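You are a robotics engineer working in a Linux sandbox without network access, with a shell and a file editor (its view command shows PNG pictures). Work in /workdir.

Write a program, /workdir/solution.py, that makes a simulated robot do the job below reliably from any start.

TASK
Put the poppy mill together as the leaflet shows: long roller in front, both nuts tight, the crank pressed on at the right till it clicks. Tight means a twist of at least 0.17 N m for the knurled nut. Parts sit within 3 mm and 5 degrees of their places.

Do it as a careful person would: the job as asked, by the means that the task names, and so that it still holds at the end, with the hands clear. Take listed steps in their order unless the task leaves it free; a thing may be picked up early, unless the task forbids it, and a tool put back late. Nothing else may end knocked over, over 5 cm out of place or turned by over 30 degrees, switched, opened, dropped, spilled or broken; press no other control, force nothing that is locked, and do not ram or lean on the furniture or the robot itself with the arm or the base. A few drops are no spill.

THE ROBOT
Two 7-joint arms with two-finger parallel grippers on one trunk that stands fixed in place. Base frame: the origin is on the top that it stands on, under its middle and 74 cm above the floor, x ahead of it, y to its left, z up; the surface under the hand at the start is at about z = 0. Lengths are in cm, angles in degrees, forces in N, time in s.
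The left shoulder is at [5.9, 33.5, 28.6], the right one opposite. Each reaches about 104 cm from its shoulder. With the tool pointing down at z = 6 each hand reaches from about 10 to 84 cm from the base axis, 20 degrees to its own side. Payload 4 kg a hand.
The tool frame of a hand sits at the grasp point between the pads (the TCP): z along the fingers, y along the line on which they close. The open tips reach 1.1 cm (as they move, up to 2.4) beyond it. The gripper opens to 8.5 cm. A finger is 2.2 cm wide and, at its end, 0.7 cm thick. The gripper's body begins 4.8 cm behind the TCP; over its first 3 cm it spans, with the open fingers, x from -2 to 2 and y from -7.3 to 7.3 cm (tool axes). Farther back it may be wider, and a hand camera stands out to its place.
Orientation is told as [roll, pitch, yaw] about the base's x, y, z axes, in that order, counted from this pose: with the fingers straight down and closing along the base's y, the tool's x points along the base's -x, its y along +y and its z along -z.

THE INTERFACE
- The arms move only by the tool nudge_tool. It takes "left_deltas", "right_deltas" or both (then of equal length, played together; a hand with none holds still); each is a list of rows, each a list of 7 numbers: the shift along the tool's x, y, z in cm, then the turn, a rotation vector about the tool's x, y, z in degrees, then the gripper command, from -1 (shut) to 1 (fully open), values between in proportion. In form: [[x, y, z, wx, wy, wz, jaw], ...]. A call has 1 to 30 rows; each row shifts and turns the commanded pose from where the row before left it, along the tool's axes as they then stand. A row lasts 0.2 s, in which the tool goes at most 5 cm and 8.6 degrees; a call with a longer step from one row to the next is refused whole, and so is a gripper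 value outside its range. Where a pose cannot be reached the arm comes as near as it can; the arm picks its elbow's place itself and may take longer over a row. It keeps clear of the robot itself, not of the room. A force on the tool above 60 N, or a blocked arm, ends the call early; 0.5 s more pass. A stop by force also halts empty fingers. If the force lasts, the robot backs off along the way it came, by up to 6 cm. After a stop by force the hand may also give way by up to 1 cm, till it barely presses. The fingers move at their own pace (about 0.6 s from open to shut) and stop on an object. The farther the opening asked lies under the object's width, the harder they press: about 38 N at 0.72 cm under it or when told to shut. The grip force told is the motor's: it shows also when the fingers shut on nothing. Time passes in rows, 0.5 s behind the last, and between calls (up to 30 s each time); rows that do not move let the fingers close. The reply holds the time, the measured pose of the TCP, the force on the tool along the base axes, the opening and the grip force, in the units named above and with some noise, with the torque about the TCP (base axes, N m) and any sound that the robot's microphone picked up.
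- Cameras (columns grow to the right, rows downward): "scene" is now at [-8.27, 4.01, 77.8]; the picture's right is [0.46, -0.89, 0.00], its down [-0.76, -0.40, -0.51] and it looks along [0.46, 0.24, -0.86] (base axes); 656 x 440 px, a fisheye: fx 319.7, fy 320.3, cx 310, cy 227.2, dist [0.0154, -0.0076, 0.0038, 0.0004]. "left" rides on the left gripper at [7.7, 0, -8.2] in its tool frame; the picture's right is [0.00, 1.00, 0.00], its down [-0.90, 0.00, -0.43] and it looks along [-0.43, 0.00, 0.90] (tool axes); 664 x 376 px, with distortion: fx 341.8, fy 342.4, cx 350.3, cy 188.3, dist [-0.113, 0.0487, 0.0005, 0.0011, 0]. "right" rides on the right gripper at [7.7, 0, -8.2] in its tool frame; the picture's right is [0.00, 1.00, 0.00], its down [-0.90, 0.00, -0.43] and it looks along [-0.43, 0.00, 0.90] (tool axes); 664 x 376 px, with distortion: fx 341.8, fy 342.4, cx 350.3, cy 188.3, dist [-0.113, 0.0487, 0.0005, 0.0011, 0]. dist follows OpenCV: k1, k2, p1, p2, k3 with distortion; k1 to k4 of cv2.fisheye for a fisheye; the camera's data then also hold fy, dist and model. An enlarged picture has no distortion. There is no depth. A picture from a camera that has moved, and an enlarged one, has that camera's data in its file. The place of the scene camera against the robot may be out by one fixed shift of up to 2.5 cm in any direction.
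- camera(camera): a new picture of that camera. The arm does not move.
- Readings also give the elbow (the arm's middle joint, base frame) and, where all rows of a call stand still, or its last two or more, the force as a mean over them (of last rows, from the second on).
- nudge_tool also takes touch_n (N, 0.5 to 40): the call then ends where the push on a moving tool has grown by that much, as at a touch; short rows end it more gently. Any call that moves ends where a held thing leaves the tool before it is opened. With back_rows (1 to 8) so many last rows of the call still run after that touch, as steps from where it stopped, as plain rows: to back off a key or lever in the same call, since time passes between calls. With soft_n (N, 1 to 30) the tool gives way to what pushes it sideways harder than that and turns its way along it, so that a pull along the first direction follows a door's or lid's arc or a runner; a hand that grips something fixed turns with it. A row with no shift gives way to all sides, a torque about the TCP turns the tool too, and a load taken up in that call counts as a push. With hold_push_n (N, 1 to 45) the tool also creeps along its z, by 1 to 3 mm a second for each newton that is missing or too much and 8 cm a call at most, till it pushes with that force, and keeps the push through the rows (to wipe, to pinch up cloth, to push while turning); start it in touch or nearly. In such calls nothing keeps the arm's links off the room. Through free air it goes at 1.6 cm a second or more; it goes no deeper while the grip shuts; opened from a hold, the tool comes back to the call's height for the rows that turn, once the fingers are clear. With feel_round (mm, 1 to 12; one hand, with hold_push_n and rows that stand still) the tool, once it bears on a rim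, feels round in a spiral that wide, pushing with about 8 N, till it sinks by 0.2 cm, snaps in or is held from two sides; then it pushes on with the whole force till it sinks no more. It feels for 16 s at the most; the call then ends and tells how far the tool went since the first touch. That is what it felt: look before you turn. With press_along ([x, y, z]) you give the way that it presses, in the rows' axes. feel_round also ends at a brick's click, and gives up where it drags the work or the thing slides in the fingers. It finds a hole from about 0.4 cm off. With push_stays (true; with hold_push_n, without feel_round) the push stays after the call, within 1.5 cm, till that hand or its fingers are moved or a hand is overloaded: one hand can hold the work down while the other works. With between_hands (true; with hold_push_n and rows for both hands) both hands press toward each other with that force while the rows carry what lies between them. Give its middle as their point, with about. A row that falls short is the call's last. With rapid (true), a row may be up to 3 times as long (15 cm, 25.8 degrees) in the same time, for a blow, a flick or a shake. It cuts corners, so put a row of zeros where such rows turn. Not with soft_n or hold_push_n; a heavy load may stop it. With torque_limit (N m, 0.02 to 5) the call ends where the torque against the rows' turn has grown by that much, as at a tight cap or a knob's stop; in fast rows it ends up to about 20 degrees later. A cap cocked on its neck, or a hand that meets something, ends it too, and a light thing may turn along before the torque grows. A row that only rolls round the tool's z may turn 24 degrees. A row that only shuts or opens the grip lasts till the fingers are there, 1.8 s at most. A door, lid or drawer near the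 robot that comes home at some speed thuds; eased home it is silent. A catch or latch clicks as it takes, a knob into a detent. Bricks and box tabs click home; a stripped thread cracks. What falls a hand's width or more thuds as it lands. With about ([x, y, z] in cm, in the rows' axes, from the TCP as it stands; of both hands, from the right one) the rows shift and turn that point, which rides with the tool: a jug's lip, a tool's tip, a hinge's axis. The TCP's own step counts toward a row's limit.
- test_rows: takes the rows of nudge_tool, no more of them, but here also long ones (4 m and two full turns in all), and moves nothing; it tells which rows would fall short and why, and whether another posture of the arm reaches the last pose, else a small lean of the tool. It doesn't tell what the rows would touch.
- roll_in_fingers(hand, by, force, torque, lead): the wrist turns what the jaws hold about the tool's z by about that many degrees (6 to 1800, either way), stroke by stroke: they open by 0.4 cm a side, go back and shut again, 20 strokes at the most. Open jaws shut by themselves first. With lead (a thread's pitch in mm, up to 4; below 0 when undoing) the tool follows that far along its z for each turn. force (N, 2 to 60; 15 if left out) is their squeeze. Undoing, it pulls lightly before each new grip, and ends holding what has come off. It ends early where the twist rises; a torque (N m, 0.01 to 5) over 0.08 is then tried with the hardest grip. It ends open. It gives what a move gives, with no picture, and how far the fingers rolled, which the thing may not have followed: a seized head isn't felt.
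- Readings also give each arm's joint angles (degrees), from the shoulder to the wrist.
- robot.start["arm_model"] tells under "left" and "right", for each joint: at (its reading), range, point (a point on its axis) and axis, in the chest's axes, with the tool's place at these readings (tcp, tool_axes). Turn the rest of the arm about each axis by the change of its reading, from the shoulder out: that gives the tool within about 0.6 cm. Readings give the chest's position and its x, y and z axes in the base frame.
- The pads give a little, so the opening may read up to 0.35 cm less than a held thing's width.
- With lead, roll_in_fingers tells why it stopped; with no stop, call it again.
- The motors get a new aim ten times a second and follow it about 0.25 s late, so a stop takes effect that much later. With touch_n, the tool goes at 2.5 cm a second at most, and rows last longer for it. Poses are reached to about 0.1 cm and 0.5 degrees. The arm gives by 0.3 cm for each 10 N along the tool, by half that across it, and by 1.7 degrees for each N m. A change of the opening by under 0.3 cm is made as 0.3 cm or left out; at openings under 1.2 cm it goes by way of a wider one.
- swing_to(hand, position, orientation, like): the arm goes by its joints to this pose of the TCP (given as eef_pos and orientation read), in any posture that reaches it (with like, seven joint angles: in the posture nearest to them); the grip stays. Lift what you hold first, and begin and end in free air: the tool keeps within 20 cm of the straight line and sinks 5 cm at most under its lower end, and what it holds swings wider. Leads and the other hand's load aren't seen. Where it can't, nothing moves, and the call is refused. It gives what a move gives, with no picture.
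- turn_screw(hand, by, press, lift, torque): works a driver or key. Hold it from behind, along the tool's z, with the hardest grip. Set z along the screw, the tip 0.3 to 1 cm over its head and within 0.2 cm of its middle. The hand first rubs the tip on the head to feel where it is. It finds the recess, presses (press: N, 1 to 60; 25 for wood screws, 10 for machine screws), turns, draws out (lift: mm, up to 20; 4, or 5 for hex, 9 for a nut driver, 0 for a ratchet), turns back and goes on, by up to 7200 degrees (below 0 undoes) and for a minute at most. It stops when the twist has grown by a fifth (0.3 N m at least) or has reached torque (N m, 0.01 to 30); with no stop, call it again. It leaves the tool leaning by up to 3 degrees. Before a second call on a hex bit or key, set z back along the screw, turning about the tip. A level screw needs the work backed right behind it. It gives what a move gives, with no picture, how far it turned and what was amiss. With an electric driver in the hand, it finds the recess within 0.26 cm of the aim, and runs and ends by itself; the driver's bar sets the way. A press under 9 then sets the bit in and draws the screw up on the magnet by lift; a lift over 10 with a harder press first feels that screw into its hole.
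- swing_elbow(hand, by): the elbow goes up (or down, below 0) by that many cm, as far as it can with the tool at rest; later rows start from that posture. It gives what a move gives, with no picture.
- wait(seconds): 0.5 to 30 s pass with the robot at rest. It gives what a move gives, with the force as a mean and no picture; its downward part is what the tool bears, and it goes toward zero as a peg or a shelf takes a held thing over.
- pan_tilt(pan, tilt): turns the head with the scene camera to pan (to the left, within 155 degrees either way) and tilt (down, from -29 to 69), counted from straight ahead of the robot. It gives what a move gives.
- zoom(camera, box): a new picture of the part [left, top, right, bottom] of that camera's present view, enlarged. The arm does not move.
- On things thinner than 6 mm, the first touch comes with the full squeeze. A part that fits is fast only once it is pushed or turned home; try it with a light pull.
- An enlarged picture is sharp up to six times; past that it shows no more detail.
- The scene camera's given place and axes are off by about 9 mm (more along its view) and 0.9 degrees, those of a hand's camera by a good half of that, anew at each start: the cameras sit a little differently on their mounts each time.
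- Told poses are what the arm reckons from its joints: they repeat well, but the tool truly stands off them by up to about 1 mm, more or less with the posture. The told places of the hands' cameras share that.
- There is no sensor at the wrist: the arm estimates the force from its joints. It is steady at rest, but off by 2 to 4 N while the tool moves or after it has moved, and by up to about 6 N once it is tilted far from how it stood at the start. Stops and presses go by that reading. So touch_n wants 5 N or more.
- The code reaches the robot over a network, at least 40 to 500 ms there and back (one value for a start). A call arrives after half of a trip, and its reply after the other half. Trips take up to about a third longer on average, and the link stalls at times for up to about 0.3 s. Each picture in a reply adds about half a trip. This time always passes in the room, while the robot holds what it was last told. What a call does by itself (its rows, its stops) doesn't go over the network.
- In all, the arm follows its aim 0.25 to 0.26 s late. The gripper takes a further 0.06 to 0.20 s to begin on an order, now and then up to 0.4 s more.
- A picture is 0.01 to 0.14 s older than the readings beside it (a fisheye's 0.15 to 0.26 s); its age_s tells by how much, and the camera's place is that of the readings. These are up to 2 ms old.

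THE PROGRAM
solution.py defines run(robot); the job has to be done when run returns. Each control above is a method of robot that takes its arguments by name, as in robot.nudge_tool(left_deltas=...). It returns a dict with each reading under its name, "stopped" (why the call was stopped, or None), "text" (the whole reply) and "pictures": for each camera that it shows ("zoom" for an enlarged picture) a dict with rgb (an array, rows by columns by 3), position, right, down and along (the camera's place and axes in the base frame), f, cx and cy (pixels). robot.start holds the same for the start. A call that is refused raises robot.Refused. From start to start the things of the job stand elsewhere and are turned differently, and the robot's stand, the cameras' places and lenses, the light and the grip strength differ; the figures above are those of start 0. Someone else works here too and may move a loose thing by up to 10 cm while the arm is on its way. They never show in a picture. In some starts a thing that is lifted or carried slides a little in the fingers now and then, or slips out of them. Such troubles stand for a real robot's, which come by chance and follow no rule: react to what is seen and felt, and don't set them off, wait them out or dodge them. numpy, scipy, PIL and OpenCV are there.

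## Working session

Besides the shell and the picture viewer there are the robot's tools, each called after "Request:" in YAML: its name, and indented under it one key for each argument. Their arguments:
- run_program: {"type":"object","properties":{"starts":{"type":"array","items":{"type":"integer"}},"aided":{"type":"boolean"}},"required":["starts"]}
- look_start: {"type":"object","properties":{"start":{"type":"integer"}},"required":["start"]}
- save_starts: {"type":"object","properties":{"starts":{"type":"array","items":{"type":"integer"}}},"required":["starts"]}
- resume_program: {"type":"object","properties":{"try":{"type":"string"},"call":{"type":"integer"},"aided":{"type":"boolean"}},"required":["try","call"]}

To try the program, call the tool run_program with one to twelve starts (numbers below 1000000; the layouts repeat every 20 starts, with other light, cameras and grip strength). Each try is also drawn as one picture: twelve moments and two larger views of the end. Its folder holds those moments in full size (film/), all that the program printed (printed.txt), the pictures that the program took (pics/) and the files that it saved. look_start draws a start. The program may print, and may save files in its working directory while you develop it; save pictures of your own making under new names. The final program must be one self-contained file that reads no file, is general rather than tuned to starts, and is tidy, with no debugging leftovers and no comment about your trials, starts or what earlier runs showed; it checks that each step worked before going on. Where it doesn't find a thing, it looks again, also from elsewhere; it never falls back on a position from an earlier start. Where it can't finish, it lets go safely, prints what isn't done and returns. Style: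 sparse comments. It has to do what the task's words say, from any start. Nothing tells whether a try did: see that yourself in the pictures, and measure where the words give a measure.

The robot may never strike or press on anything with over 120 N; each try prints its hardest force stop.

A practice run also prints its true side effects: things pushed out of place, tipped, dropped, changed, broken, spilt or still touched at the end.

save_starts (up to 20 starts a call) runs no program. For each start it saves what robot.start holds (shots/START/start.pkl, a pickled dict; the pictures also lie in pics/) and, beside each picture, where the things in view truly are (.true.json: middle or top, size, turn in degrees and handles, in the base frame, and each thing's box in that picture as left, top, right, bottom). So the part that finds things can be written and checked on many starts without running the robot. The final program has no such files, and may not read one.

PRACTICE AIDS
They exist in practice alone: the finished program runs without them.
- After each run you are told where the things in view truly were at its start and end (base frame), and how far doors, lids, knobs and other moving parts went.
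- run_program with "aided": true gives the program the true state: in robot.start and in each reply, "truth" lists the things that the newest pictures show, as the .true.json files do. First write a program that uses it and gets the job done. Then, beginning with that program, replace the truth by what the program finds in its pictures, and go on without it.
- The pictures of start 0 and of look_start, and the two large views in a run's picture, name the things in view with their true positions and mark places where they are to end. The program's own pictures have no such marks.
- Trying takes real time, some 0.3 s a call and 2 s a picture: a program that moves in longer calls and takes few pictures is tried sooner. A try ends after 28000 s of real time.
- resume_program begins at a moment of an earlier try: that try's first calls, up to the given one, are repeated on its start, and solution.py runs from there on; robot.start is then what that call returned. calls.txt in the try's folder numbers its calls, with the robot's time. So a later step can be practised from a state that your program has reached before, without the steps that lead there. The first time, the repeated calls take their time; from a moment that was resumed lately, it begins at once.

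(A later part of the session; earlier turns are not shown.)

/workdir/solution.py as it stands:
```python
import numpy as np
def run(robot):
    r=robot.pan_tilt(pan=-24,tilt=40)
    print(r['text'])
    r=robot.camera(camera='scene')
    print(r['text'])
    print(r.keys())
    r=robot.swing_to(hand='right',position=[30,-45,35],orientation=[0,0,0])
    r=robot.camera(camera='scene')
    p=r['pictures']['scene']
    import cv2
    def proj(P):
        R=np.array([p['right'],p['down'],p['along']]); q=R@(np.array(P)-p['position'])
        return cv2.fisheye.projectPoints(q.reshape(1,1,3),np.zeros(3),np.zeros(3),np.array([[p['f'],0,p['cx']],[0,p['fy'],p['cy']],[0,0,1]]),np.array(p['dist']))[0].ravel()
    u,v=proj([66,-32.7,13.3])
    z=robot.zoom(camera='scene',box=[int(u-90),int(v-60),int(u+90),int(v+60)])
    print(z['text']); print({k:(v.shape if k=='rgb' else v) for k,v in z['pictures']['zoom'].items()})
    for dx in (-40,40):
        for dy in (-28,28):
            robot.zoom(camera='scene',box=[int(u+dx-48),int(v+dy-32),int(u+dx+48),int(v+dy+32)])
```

View /workdir/runs/003_start0/film.png

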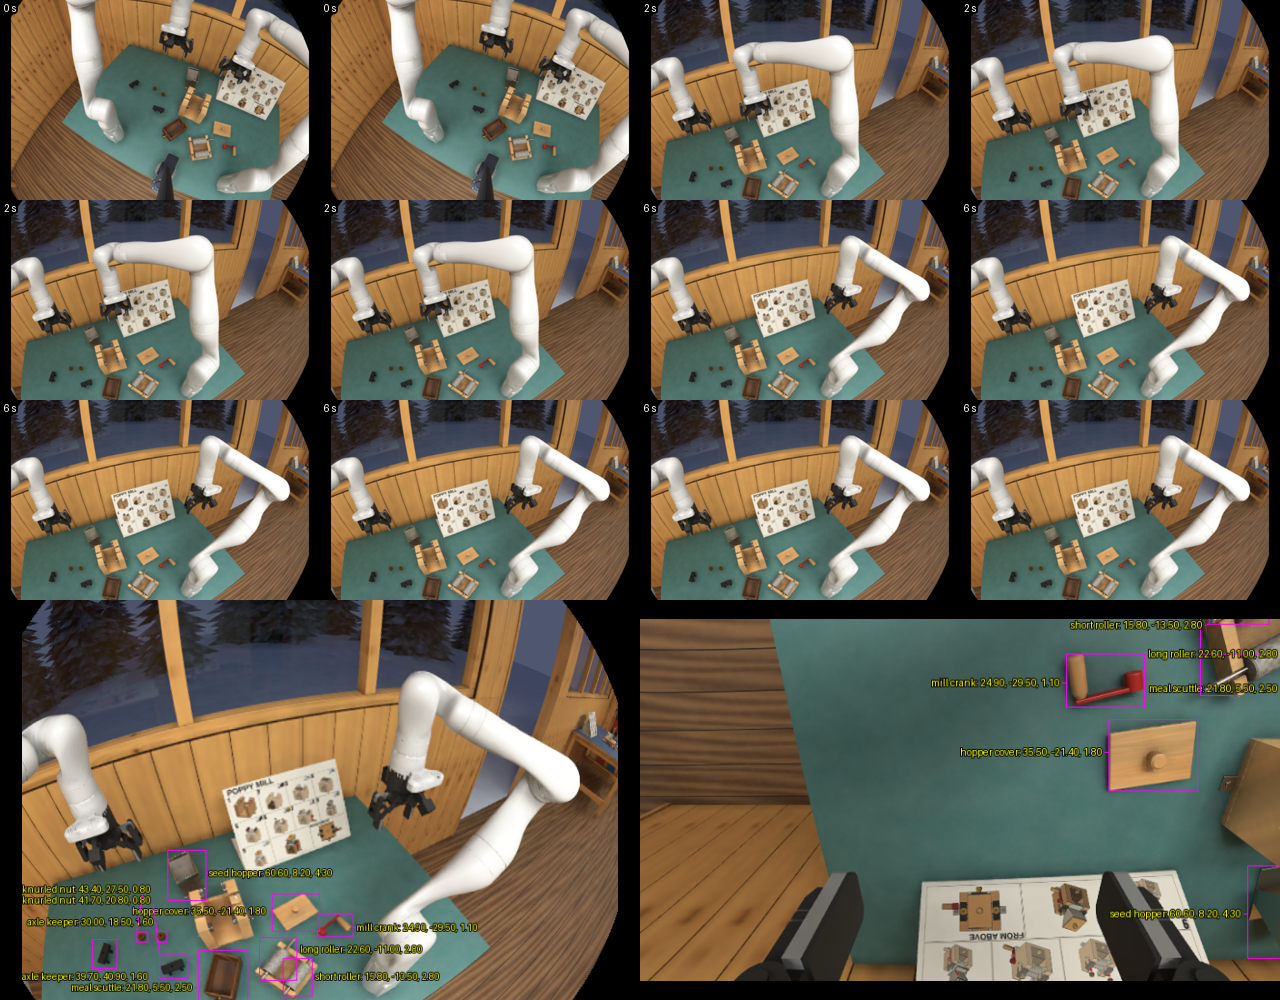

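View /workdir/runs/003_start0/pics/005_zoom.png

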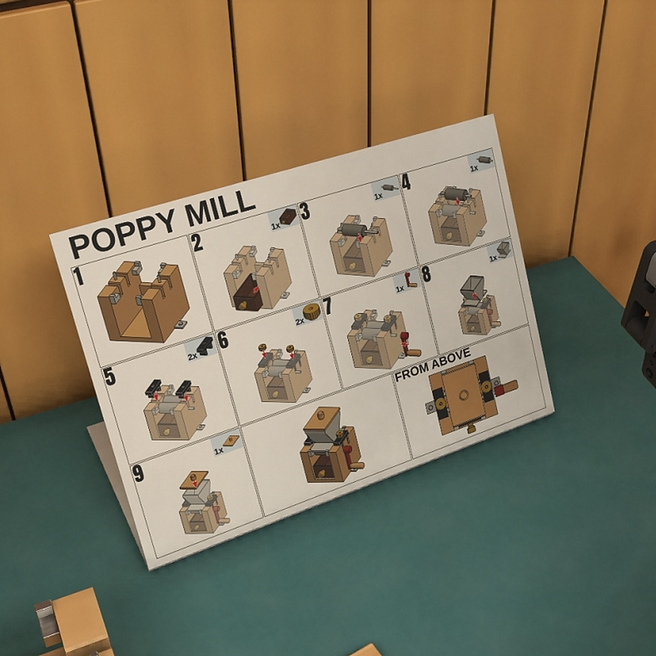

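View /workdir/runs/003_start0/pics/006_zoom.png

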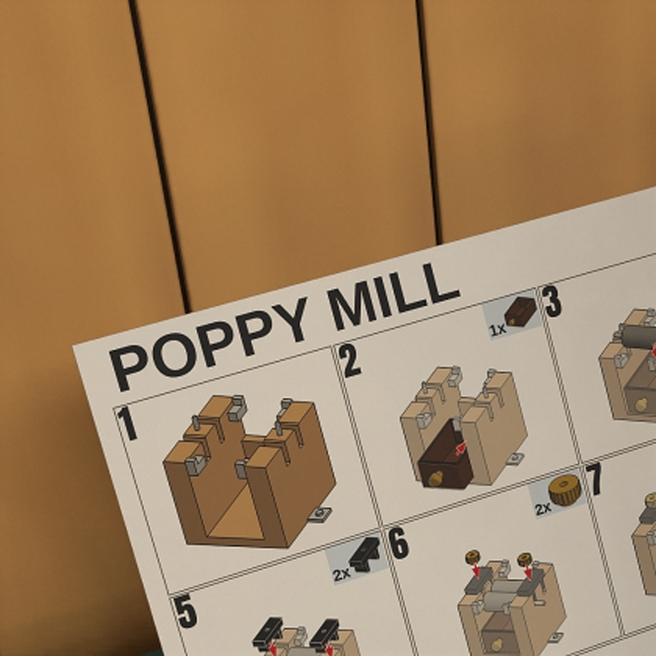

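```bash
mkdir -p /workdir/dev && cd /workdir && cat > dev/lib0.py <<'E'
import numpy as np, cv2, pickle, time
from scipy.spatial.transform import Rotation as Rot
R0=np.diag([-1.,1,-1])
def ori2R(o): return Rot.from_euler('xyz',o,degrees=True).as_matrix()@R0
def R2ori(R): return Rot.from_matrix(R@R0).as_euler('xyz',degrees=True)
def Rz(a): return Rot.from_euler('z',a,degrees=True).as_matrix()
def Ry(a): return Rot.from_euler('y',a,degrees=True).as_matrix()
def Rx(a): return Rot.from_euler('x',a,degrees=True).as_matrix()
CAMP=np.array([7.7,0,-8.2]); CAMA=np.array([-0.43,0,0.903])
class B:
    def __init__(s,robot):
        s.r=robot; s.last=robot.start; s.jaw={'left':1.,'right':1.}; s.log=[]
    def pose(s,h): return np.array(s.last[h+'_eef_pos']),ori2R(s.last[h+'_orientation'])
    def rows(s,h,p,R,step=4.5,ang=8.,jaw=None,frm=None):
        p0,Ra=frm or s.pose(h)
        rv=Rot.from_matrix(Ra.T@R).as_rotvec(degrees=True)
        n=max(1,int(np.ceil(max(np.linalg.norm(p-p0)/step,np.linalg.norm(rv)/ang))))
        out=[];Rc=Ra
        for i in range(n):
            out.append([*(Rc.T@(p-p0)/n),*(rv/n),s.jaw[h] if jaw is None else jaw]); Rc=Rc@Rot.from_rotvec(rv/n,degrees=True).as_matrix()
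        return [[float(x) for x in r] for r in out]
    def go(s,h,p,R,jaw=None,step=4.5,ang=8.,**kw):
        if jaw is not None: s.jaw[h]=jaw
        rows=s.rows(h,np.array(p,float),R,step,ang)
        for i in range(0,len(rows),30):
            s.last=s.r.nudge_tool(**{h+'_deltas':rows[i:i+30]},**kw)
            if s.last['stopped']: print('STOP',s.last['stopped']);break
        q,Q=s.pose(h)
        e=np.linalg.norm(q-p)
        if e>0.3: print('miss',h,p,q)
        return s.last
    def swing(s,h,p,R,**kw):
        s.last=s.r.swing_to(hand=h,position=[float(x) for x in p],orientation=[float(x) for x in R2ori(R)],**kw); return s.last
    def shot(s,h,tag='',box=None):
        r=s.r.camera(camera=h) if box is None else s.r.zoom(camera=h,box=[int(x) for x in box])
        p=r['pictures'][h if box is None else 'zoom']
        d=dict(p); d['tag']=tag; d['cam']=h; d['zoom']=box
        if h!='scene': d['tcp']=s.pose(h); d['open']=s.last[h+'_opening']
        if 'truth' in r: d['truth']=r['truth']
        s.log.append(d); return d
    def save(s,name='log.pkl'): pickle.dump(s.log,open(name,'wb'))
def viewpose(target,dist,yaw,elev):
    # camera looks at target heading yaw, elev degrees below level
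    R=Rz(yaw)@Ry(-(64.55-elev))@R0
    a=R@CAMA
    return np.array(target)-a*dist-R@CAMP,R
E
cat > dev/e1.py <<'E'
def run(robot):
    b=B(robot)
    print(robot.start.get('truth'))
    p,R=viewpose([64,-32.7,13.3],36,3,35)
    t=time.time()
    r=b.go('right',[40,-30,35],R0)
    print(r['text']); print(r.keys(), r.get('pictures',{}).keys(), time.time()-t)
    r=b.go('right',p,R)
    print(r['text'])
    b.shot('right','leaf')
    for y in (40,140,240):
        for x in (170,270,370,470):
            b.shot('right','leafz',[x-60,y-30,x+80,y+110])
    print(time.time()-t)
    b.save()
E
cat dev/lib0.py dev/e1.py > solution.py
```

```text
(no output)
```

Request:
run_program:
  starts: [0]
  aided: true

```text
start 0: the program ran to its end; ended at 7 s after 15 calls; force stops 0; side effects: none; picture: runs/004_start0/film.png
truly, at the start (base frame, cm): meal scuttle middle [21.8, 5.5, 2.5], turned -119.0 degrees; long roller middle [22.6, -11.0, 2.8], turned 31.0 degrees; short roller middle [15.8, -13.5, 2.8], turned 31.0 degrees; axle keeper middle [39.7, 40.9, 1.6], turned 66.0 degrees; axle keeper middle [30.0, 18.5, 1.6], turned 6.0 degrees; seed hopper middle [60.6, 8.2, 4.3], turned 101.0 degrees; hopper cover middle [35.5, -21.4, 1.8], turned -171.0 degrees; knurled nut middle [41.7, 20.8, 0.8], turned -78.0 degrees; knurled nut middle [43.4, 27.5, 0.8], turned 173.0 degrees; mill crank middle [24.9, -29.5, 1.1], turned -75.0 degrees; leaflet middle [66.0, -32.7, 13.3], turned -87.0 degrees; roller rest middle [18.9, -11.6, 1.6], turned -59.0 degrees
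truly, at the end (base frame, cm): meal scuttle middle [21.8, 5.5, 2.5], turned -119.0 degrees; long roller middle [22.6, -11.0, 2.8], turned 31.0 degrees; short roller middle [15.8, -13.5, 2.8], turned 31.0 degrees; axle keeper middle [39.7, 40.9, 1.6], turned 66.0 degrees; axle keeper middle [30.0, 18.5, 1.6], turned 6.0 degrees; seed hopper middle [60.6, 8.2, 4.3], turned 101.0 degrees; hopper cover middle [35.5, -21.4, 1.8], turned -171.0 degrees; knurled nut middle [41.7, 20.8, 0.8], turned -78.0 degrees; knurled nut middle [43.4, 27.5, 0.8], turned 173.0 degrees; mill crank middle [24.9, -29.5, 1.1], turned -75.0 degrees; leaflet middle [66.0, -32.7, 13.3], turned -87.0 degrees
ze': [2.5, 2.4, 1.6], 'yaw': 173.0, 'tilt': 0, 'foot_top_z': [0.0, 1.6]}, {'name': 'mill crank', 'centre': [24.9, -29.5, 1.1], 'size': [8.8, 2.2, 5.8], 'yaw': -75.0, 'tilt': 89, 'foot_top_z': [-0.2, 2.3]}, {'name': 'leaflet', 'centre': [66.0, -32.7, 13.3], 'size': [42.0, 19.3, 26.5], 'yaw': -87.0, 'tilt': 0, 'foot_top_z': [0.0, 26.5]}, {'name': 'roller rest', 'centre': [18.9, -11.6, 1.6], 'size': [11.2, 12.4, 3.2], 'yaw': -59.0, 'tilt': 0, 'foot_top_z': [0.0, 3.2]}]
clock: 2.3
left_eef_pos: [42.37, 17.82, 35.35]
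left_orientation: [0.0, 0.0, 0.1]
left_ft_force: [0.0, 0.0, 0.0]
left_moment: [0.01, 0.01, 0.0]
left_opening: 8.53
left_finger_force: 0.0
left_joint angles: [-14.6, 17.3, -50.7, 84.1, 13.3, 85.0, 143.9]
left_elbow: [17.4, 36.81, 68.89]
right_eef_pos: [39.98, -30.02, 35.0]
right_orientation: [0.0, 0.0, 0.1]
right_ft_force: [1.8, -0.7, 0.2]
right_moment: [-0.02, 0.24, -0.08]
right_opening: 8.53
right_finger_force: 0.0
right_joint angles: [-11.4, 4.8, -17.8, 93.8, 1.5, 81.6, 173.6]
right_elbow: [9.12, -34.21, 70.51]
right joints allow a turn about the tool's z of: [350.0, 0.0]
chest position: [-0.0, 0.0, 28.58]
chest axes: [[1.0, 0.0, 0.0], [0.0, 1.0, 0.0], [0.0, 0.0, 1.0]]
head pan, tilt: [27.4, 59.1]
dict_keys(['stopped', 'text', 'clock', 'left_eef_pos', 'left_orientation', 'left_ft_force', 'left_moment', 'left_opening', 'left_finger_force', 'left_joint angles', 'left_elbow', 'right_eef_pos', 'right_orientation', 'right_ft_force', 'right_moment', 'right_opening', 'right_finger_force', 'right_joint angles', 'right_elbow', "right joints allow a turn about the tool's z of", 'chest position', 'chest axes', 'head pan, tilt', 'truth', 'pictures']) dict_keys([]) 1.574594259262085
clock: 5.3
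left_eef_pos: [42.37, 17.82, 35.35]
left_orientation: [0.0, 0.0, 0.1]
left_ft_force: [-0.1, -0.1, -0.2]
left_moment: [0.02, -0.01, 0.01]
left_opening: 8.53
left_finger_force: 0.0
left_joint angles: [-14.6, 17.3, -50.8, 84.1, 13.3, 84.9, 143.9]
left_elbow: [17.4, 36.81, 68.89]
right_eef_pos: [45.37, -33.64, 30.59]
right_orientation: [0.2, -29.5, 3.0]
right_ft_force: [-0.9, 1.1, -0.8]
right_moment: [-0.25, -0.17, -0.16]
right_opening: 8.53
right_finger_force: 0.1
right_joint angles: [-102.4, 15.7, -111.7, 118.9, 25.7, 39.3, 160.8]
right_elbow: [2.31, -43.19, 69.29]
right joints allow a turn about the tool's z of: [360.0, -60.0]
chest position: [-0.0, 0.0, 28.58]
chest axes: [[1.0, 0.0, 0.0], [0.0, 1.0, 0.0], [0.0, 0.0, 1.0]]
head pan, tilt: [27.4, 59.1]
9.153423309326172
```

```bash
cd /workdir; ls runs/004_start0 runs/004_start0/pics; head -c 2500 runs/004_start0/printed.txt; cat > dev/mont.py <<'E'
import sys,cv2,numpy as np
def mont(ims,cols,out,scale=1,rot=False):
    ims=[cv2.rotate(i,cv2.ROTATE_180) if rot else i for i in ims]
    h=max(i.shape[0] for i in ims);w=max(i.shape[1] for i in ims)
    rows=(len(ims)+cols-1)//cols
    M=np.zeros((rows*h,cols*w,3),np.uint8)
    for k,i in enumerate(ims): M[k//cols*h:k//cols*h+i.shape[0],k%cols*w:k%cols*w+i.shape[1]]=i
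    if scale!=1: M=cv2.resize(M,None,fx=scale,fy=scale,interpolation=cv2.INTER_AREA)
    cv2.imwrite(out,M)
if __name__=='__main__':
    out,cols,scale,rot=sys.argv[1],int(sys.argv[2]),float(sys.argv[3]),int(sys.argv[4])
    mont([cv2.imread(f) for f in sys.argv[5:]],cols,out,scale,rot)
E
python3 dev/mont.py /tmp/m.png 4 0.6 1 $(ls -r runs/004_start0/pics/*zoom.png)
```

```text
runs/004_start0:
calls.txt
film
film.png
log.pkl
pics
printed.txt
solution.py

runs/004_start0/pics:
000_left.json
000_left.png
000_right.json
000_right.png
000_scene.json
000_scene.png
004_right.json
004_right.png
005_zoom.json
005_zoom.png
006_zoom.json
006_zoom.png
007_zoom.json
007_zoom.png
008_zoom.json
008_zoom.png
009_zoom.json
009_zoom.png
010_zoom.json
010_zoom.png
011_zoom.json
011_zoom.png
012_zoom.json
012_zoom.png
013_zoom.json
013_zoom.png
014_zoom.json
014_zoom.png
015_zoom.json
015_zoom.png
016_zoom.json
016_zoom.png
[{'name': 'meal scuttle', 'centre': [21.8, 5.5, 2.5], 'size': [7.7, 14.2, 5.0], 'yaw': -119.0, 'tilt': 0, 'foot_top_z': [0.0, 5.0]}, {'name': 'long roller', 'centre': [22.6, -11.0, 2.8], 'size': [3.6, 3.6, 15.2], 'yaw': 31.0, 'tilt': 90, 'foot_top_z': [0.6, 5.0]}, {'name': 'short roller', 'centre': [15.8, -13.5, 2.8], 'size': [3.6, 3.6, 12.4], 'yaw': 31.0, 'tilt': 90, 'foot_top_z': [0.7, 4.9]}, {'name': 'axle keeper', 'centre': [39.7, 40.9, 1.6], 'size': [2.4, 6.8, 3.2], 'yaw': 66.0, 'tilt': 0, 'foot_top_z': [0.0, 3.3]}, {'name': 'axle keeper', 'centre': [30.0, 18.5, 1.6], 'size': [2.4, 6.8, 3.2], 'yaw': 6.0, 'tilt': 0, 'foot_top_z': [0.0, 3.3]}, {'name': 'seed hopper', 'centre': [60.6, 8.2, 4.3], 'size': [7.8, 12.0, 8.5], 'yaw': 101.0, 'tilt': 0, 'foot_top_z': [0.0, 8.5]}, {'name': 'hopper cover', 'centre': [35.5, -21.4, 1.8], 'size': [8.2, 11.6, 3.5], 'yaw': -171.0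, 'tilt': 0, 'foot_top_z': [0.0, 3.5]}, {'name': 'knurled nut', 'centre': [41.7, 20.8, 0.8], 'size': [2.5, 2.4, 1.6], 'yaw': -78.0, 'tilt': 0, 'foot_top_z': [0.0, 1.6]}, {'name': 'knurled nut', 'centre': [43.4, 27.5, 0.8], 'size': [2.5, 2.4, 1.6], 'yaw': 173.0, 'tilt': 0, 'foot_top_z': [0.0, 1.6]}, {'name': 'mill crank', 'centre': [24.9, -29.5, 1.1], 'size': [8.8, 2.2, 5.8], 'yaw': -75.0, 'tilt': 89, 'foot_top_z': [-0.2, 2.3]}, {'name': 'leaflet', 'centre': [66.0, -32.7, 13.3], 'size': [42.0, 19.3, 26.5], 'yaw': -87.0, 'tilt': 0, 'foot_top_z': [0.0, 26.5]}, {'name': 'roller rest', 'centre': [18.9, -11.6, 1.6], 'size': [11.2, 12.4, 3.2], 'yaw': -59.0, 'tilt': 0, 'foot_top_z': [0.0, 3.2]}]
clock: 2.3
left_eef_pos: [42.37, 17.82, 35.35]
left_orientation: [0.0, 0.0, 0.1]
left_ft_force: [0.0, 0.0, 0.0]
left_moment: [0.01, 0.01, 0.0]
left_opening: 8.53
left_finger_force: 0.0
left_joint angles: [-14.6, 17.3, -50.7, 84.1, 13.3, 85.0, 143.9]
left_elbow: [17.4, 36.81, 68.89]
right_eef_pos: [39.98, -30.02, 35.0]
right_orientation: [0.0, 0.0, 0.1]
right_ft_force: [1.8, -0.7, 0.2]
right_moment: [-0.02, 0.24, -0.08]
right_opening: 8.53
right_finger_force: 0.0
right_joint angles: [-11.4, 4.8, -17.8, 93.8, 1.5, 81.6, 173.6]
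right_elbow: [9.12, -34.21, 70.51]
right joints allow a turn about the tool's z of: [350.0, 0.0]
chest position: [-0.0, 0.0, 28.58]
chest axes: [[1.0, 0.0, 0.0], [0.0, 1.0, 0.0], [0.0, 0.0, 1.0]]
head pan, tilt: [27.4, 59.1]
dict_keys(['stopped', 'text', 'clock', 'left_eef_pos', 'left_orientation', 'left_ft_force', 'left_moment', 'left_opening', 'left_finger_force', 'left_joint angles', 'le
```

View /tmp/m.png

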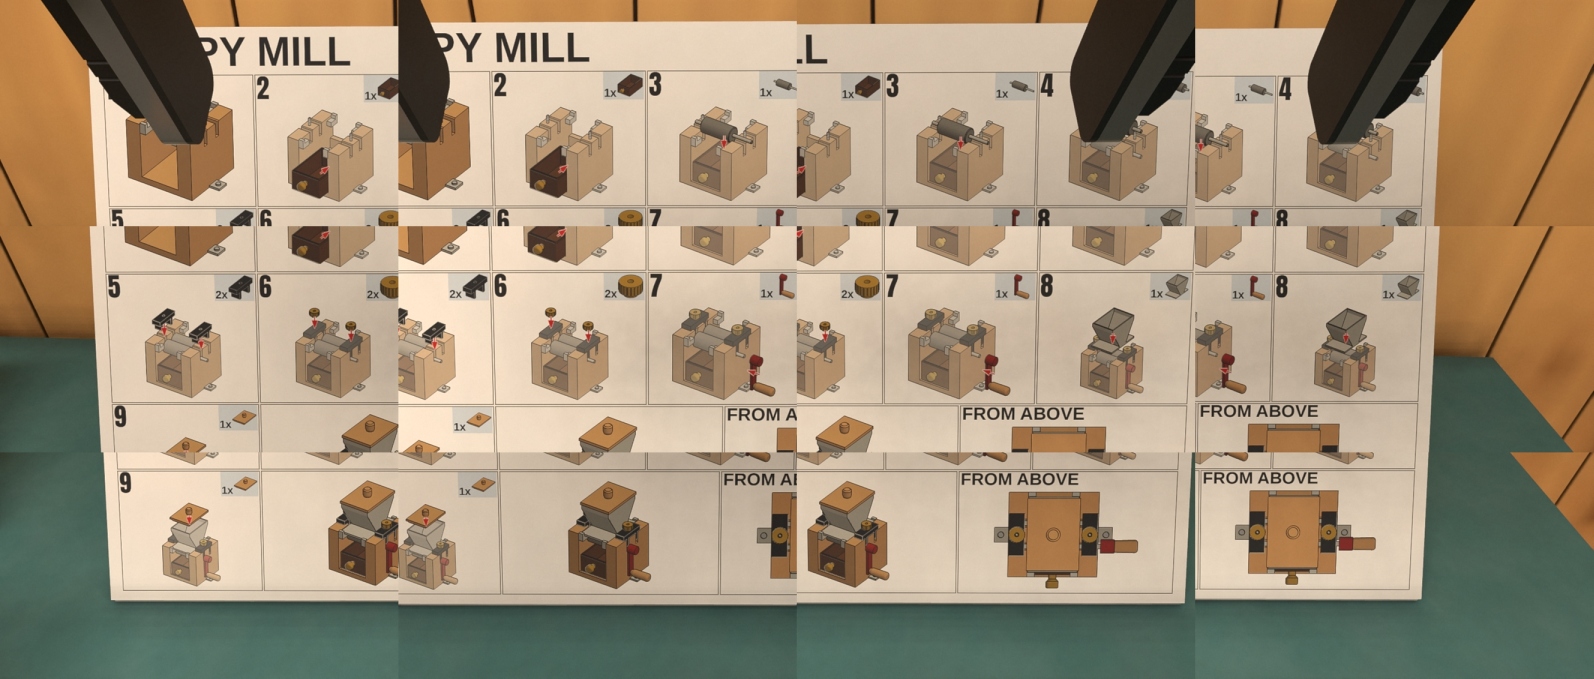

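```bash
cd /workdir && cat > dev/e2.py <<'E'
def project(d,P):
    R=np.array([d['right'],d['down'],d['along']]); q=(np.atleast_2d(P)-d['position'])@R.T
    K=np.array([[d['f'],0,d['cx']],[0,d.get('fy',d['f']),d['cy']],[0,0,1]])
    return cv2.projectPoints(q,np.zeros(3),np.zeros(3),K,np.array(d.get('dist',np.zeros(5)),float))[0].reshape(-1,2)
def run(robot):
    b=B(robot)
    p,R=viewpose([64,-32.7,15.3],36,3,35)
    r=b.go('right',[40,-30,35],R0)
    r=b.go('right',p,R)
    d=b.shot('right','leaf')
    for y in (90,160,225):
        for x in (240,345,450):
            b.shot('right','leafz',[x-60,y-34,x+60,y+34])
    b.go('right',[40,-30,35],R0)
    b.go('left',[40,35,35],R0)
    for yaw,el in ((0,89),(0,64),(0,40),(45,50),(90,50)):
        p,R=viewpose([42,0,6],32,yaw,el)
        try: b.swing('right',p,R)
        except robot.Refused as e: print(e); continue
        d=b.shot('right',f'body {yaw} {el}')
        u,v=project(d,np.array([42.,0,6]))[0]
        b.shot('right',f'body {yaw} {el}',[u-200,v-113,u+200,v+113])
    b.save()
E
cat dev/lib0.py dev/e2.py > solution.py
```

```text
(no output)
```

Request:
run_program:
  starts: [0]

```text
start 0: the program ran to its end; ended at 37 s after 29 calls; force stops 0; side effects: none; picture: runs/005_start0/film.png
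truly, at the start (base frame, cm): meal scuttle middle [21.8, 5.5, 2.5], turned -119.0 degrees; long roller middle [22.6, -11.0, 2.8], turned 31.0 degrees; short roller middle [15.8, -13.5, 2.8], turned 31.0 degrees; axle keeper middle [39.7, 40.9, 1.6], turned 66.0 degrees; axle keeper middle [30.0, 18.5, 1.6], turned 6.0 degrees; seed hopper middle [60.6, 8.2, 4.3], turned 101.0 degrees; hopper cover middle [35.5, -21.4, 1.8], turned -171.0 degrees; knurled nut middle [41.7, 20.8, 0.8], turned -78.0 degrees; knurled nut middle [43.4, 27.5, 0.8], turned 173.0 degrees; mill crank middle [24.9, -29.5, 1.1], turned -75.0 degrees; leaflet middle [66.0, -32.7, 13.3], turned -87.0 degrees; roller rest middle [18.9, -11.6, 1.6], turned -59.0 degrees
truly, at the end (base frame, cm): meal scuttle middle [21.8, 5.5, 2.5], turned -119.0 degrees; long roller middle [22.6, -11.0, 2.8], turned 31.0 degrees; short roller middle [15.8, -13.5, 2.8], turned 31.0 degrees; axle keeper middle [39.7, 40.9, 1.6], turned 66.0 degrees; axle keeper middle [30.0, 18.5, 1.6], turned 6.0 degrees; seed hopper middle [60.6, 8.2, 4.3], turned 101.0 degrees; hopper cover middle [35.5, -21.4, 1.8], turned -171.0 degrees; knurled nut middle [41.7, 20.8, 0.8], turned -78.0 degrees; knurled nut middle [43.4, 27.5, 0.8], turned 173.0 degrees; mill crank middle [24.9, -29.5, 1.1], turned -75.0 degrees; roller rest middle [18.9, -11.6, 1.6], turned -59.0 degrees; leaflet middle [66.0, -32.7, 13.3], turned -87.0 degrees
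```

```bash
cd /workdir; ls runs/005_start0/pics | grep png | tr '\n' ' '; P=runs/005_start0/pics; python3 dev/mont.py /tmp/m.png 3 0.9 1 $(ls -r $P/00[4-9]_zoom.png $P/01[0-2]_zoom.png); python3 dev/mont.py /tmp/m2.png 2 1 1 $(ls $P/01[5-9]_zoom.png $P/02*_zoom.png)
```

```text
000_left.png 000_right.png 000_scene.png 004_right.png 005_zoom.png 006_zoom.png 007_zoom.png 008_zoom.png 009_zoom.png 010_zoom.png 011_zoom.png 012_zoom.png 013_zoom.png 018_right.png 019_zoom.png 021_right.png 022_zoom.png 025_right.png 026_zoom.png 029_right.png 030_zoom.png 032_right.png 033_zoom.png 
```

View /tmp/m.png

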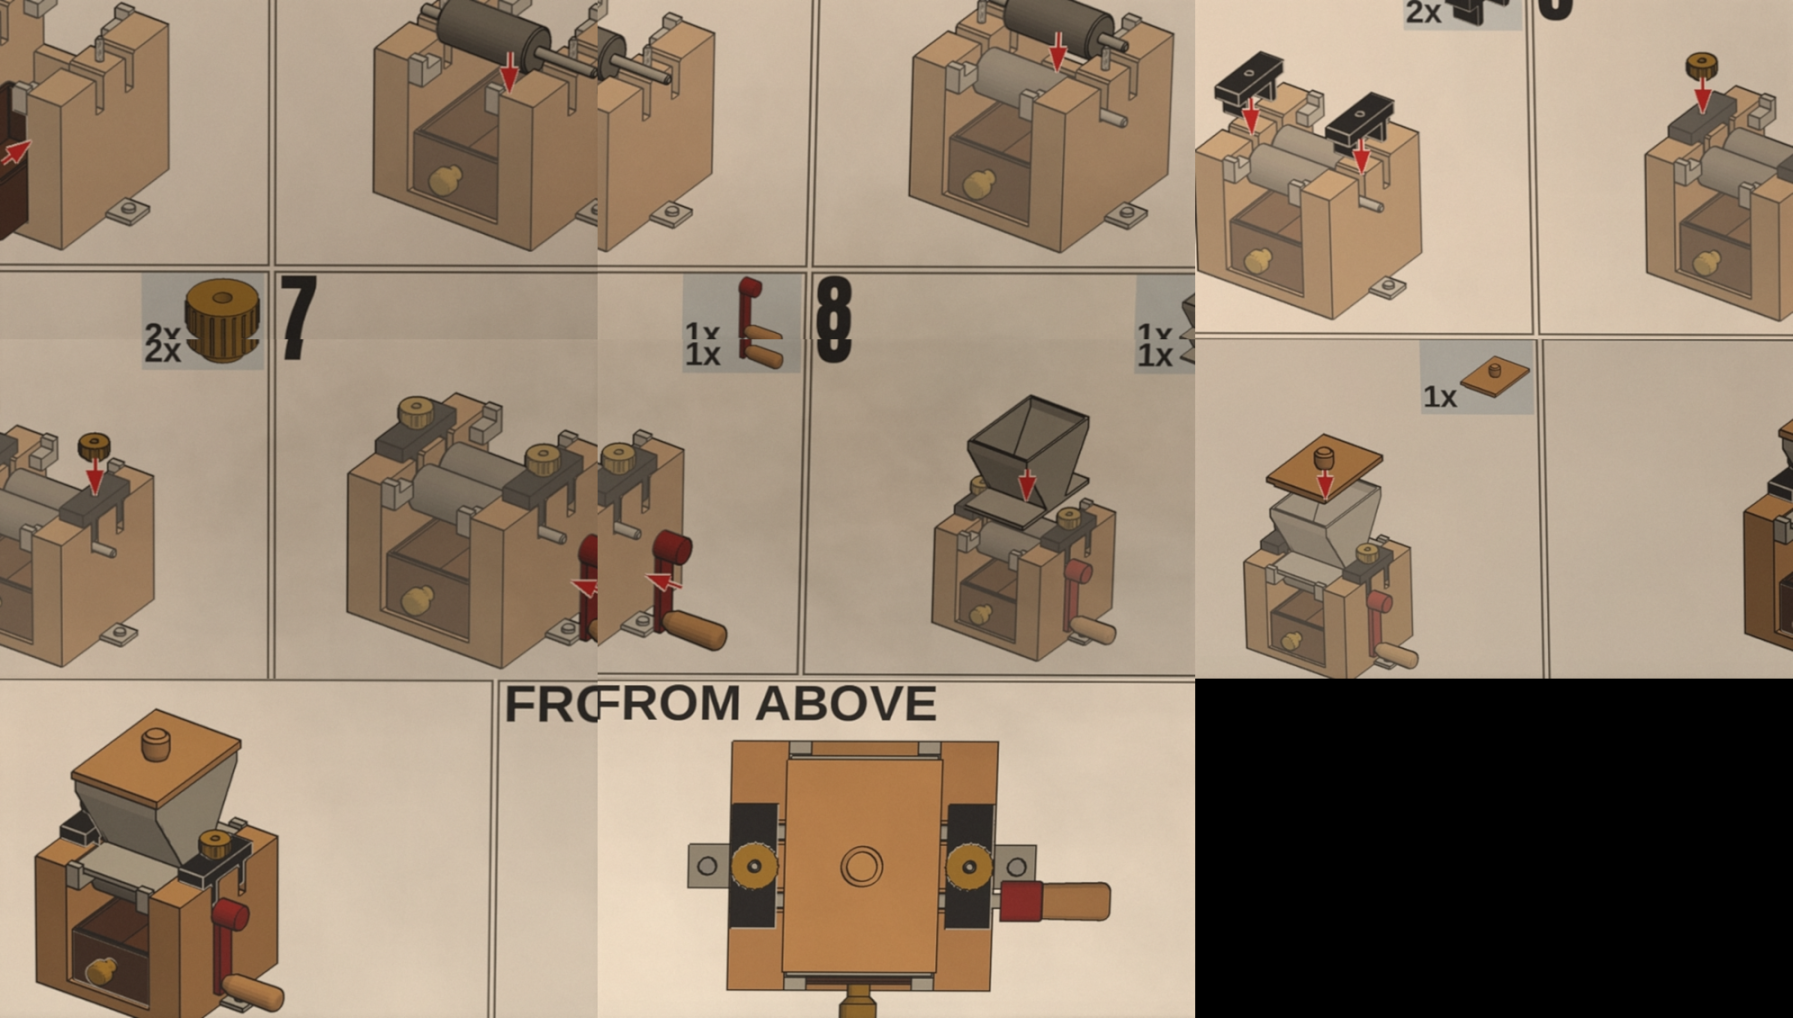

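View /tmp/m2.png

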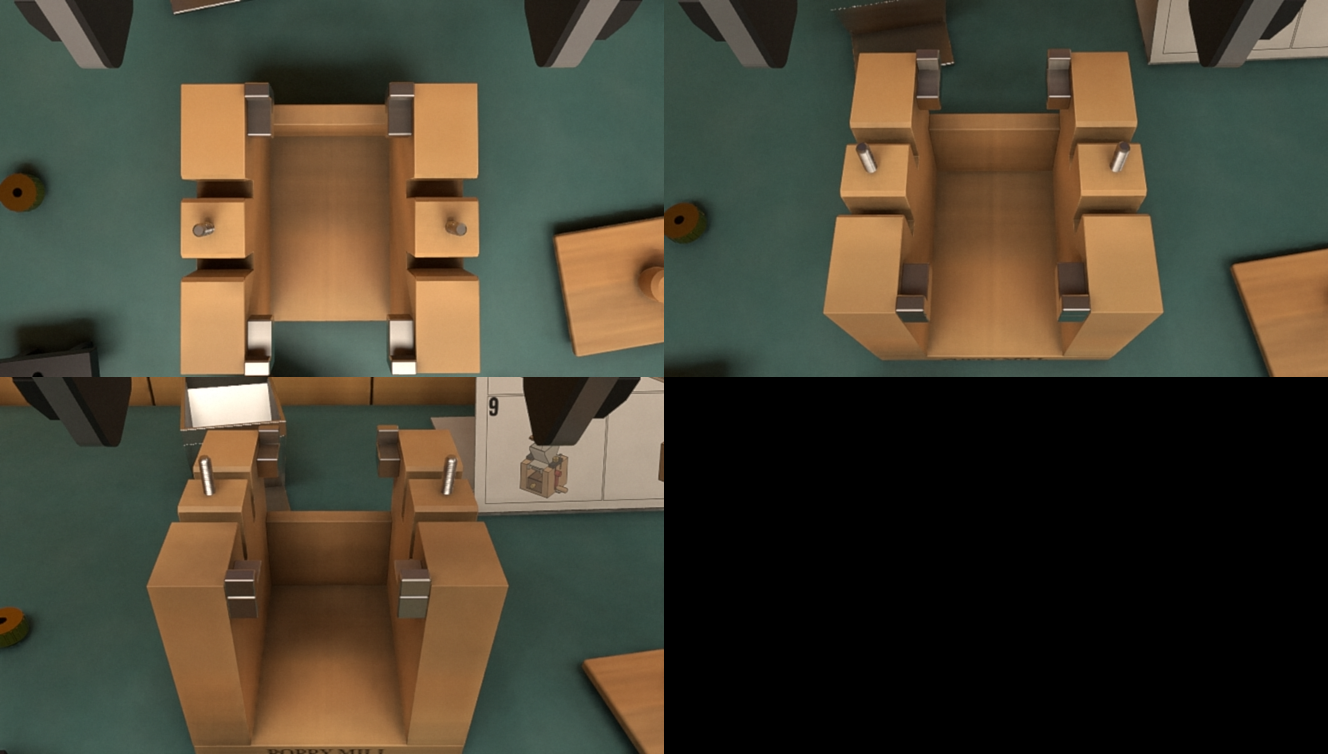

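```bash
cd /workdir; python3 dev/mont.py /tmp/m.png 3 1 0 shots/{2,3,4,5,6,7,8,9,10}/pics/000_scene.png;  python3 dev/mont.py /tmp/m2.png 3 1 0 shots/{11,12,13,14,15,16,17,18,19}/pics/000_scene.png
```

```text
(no output)
```

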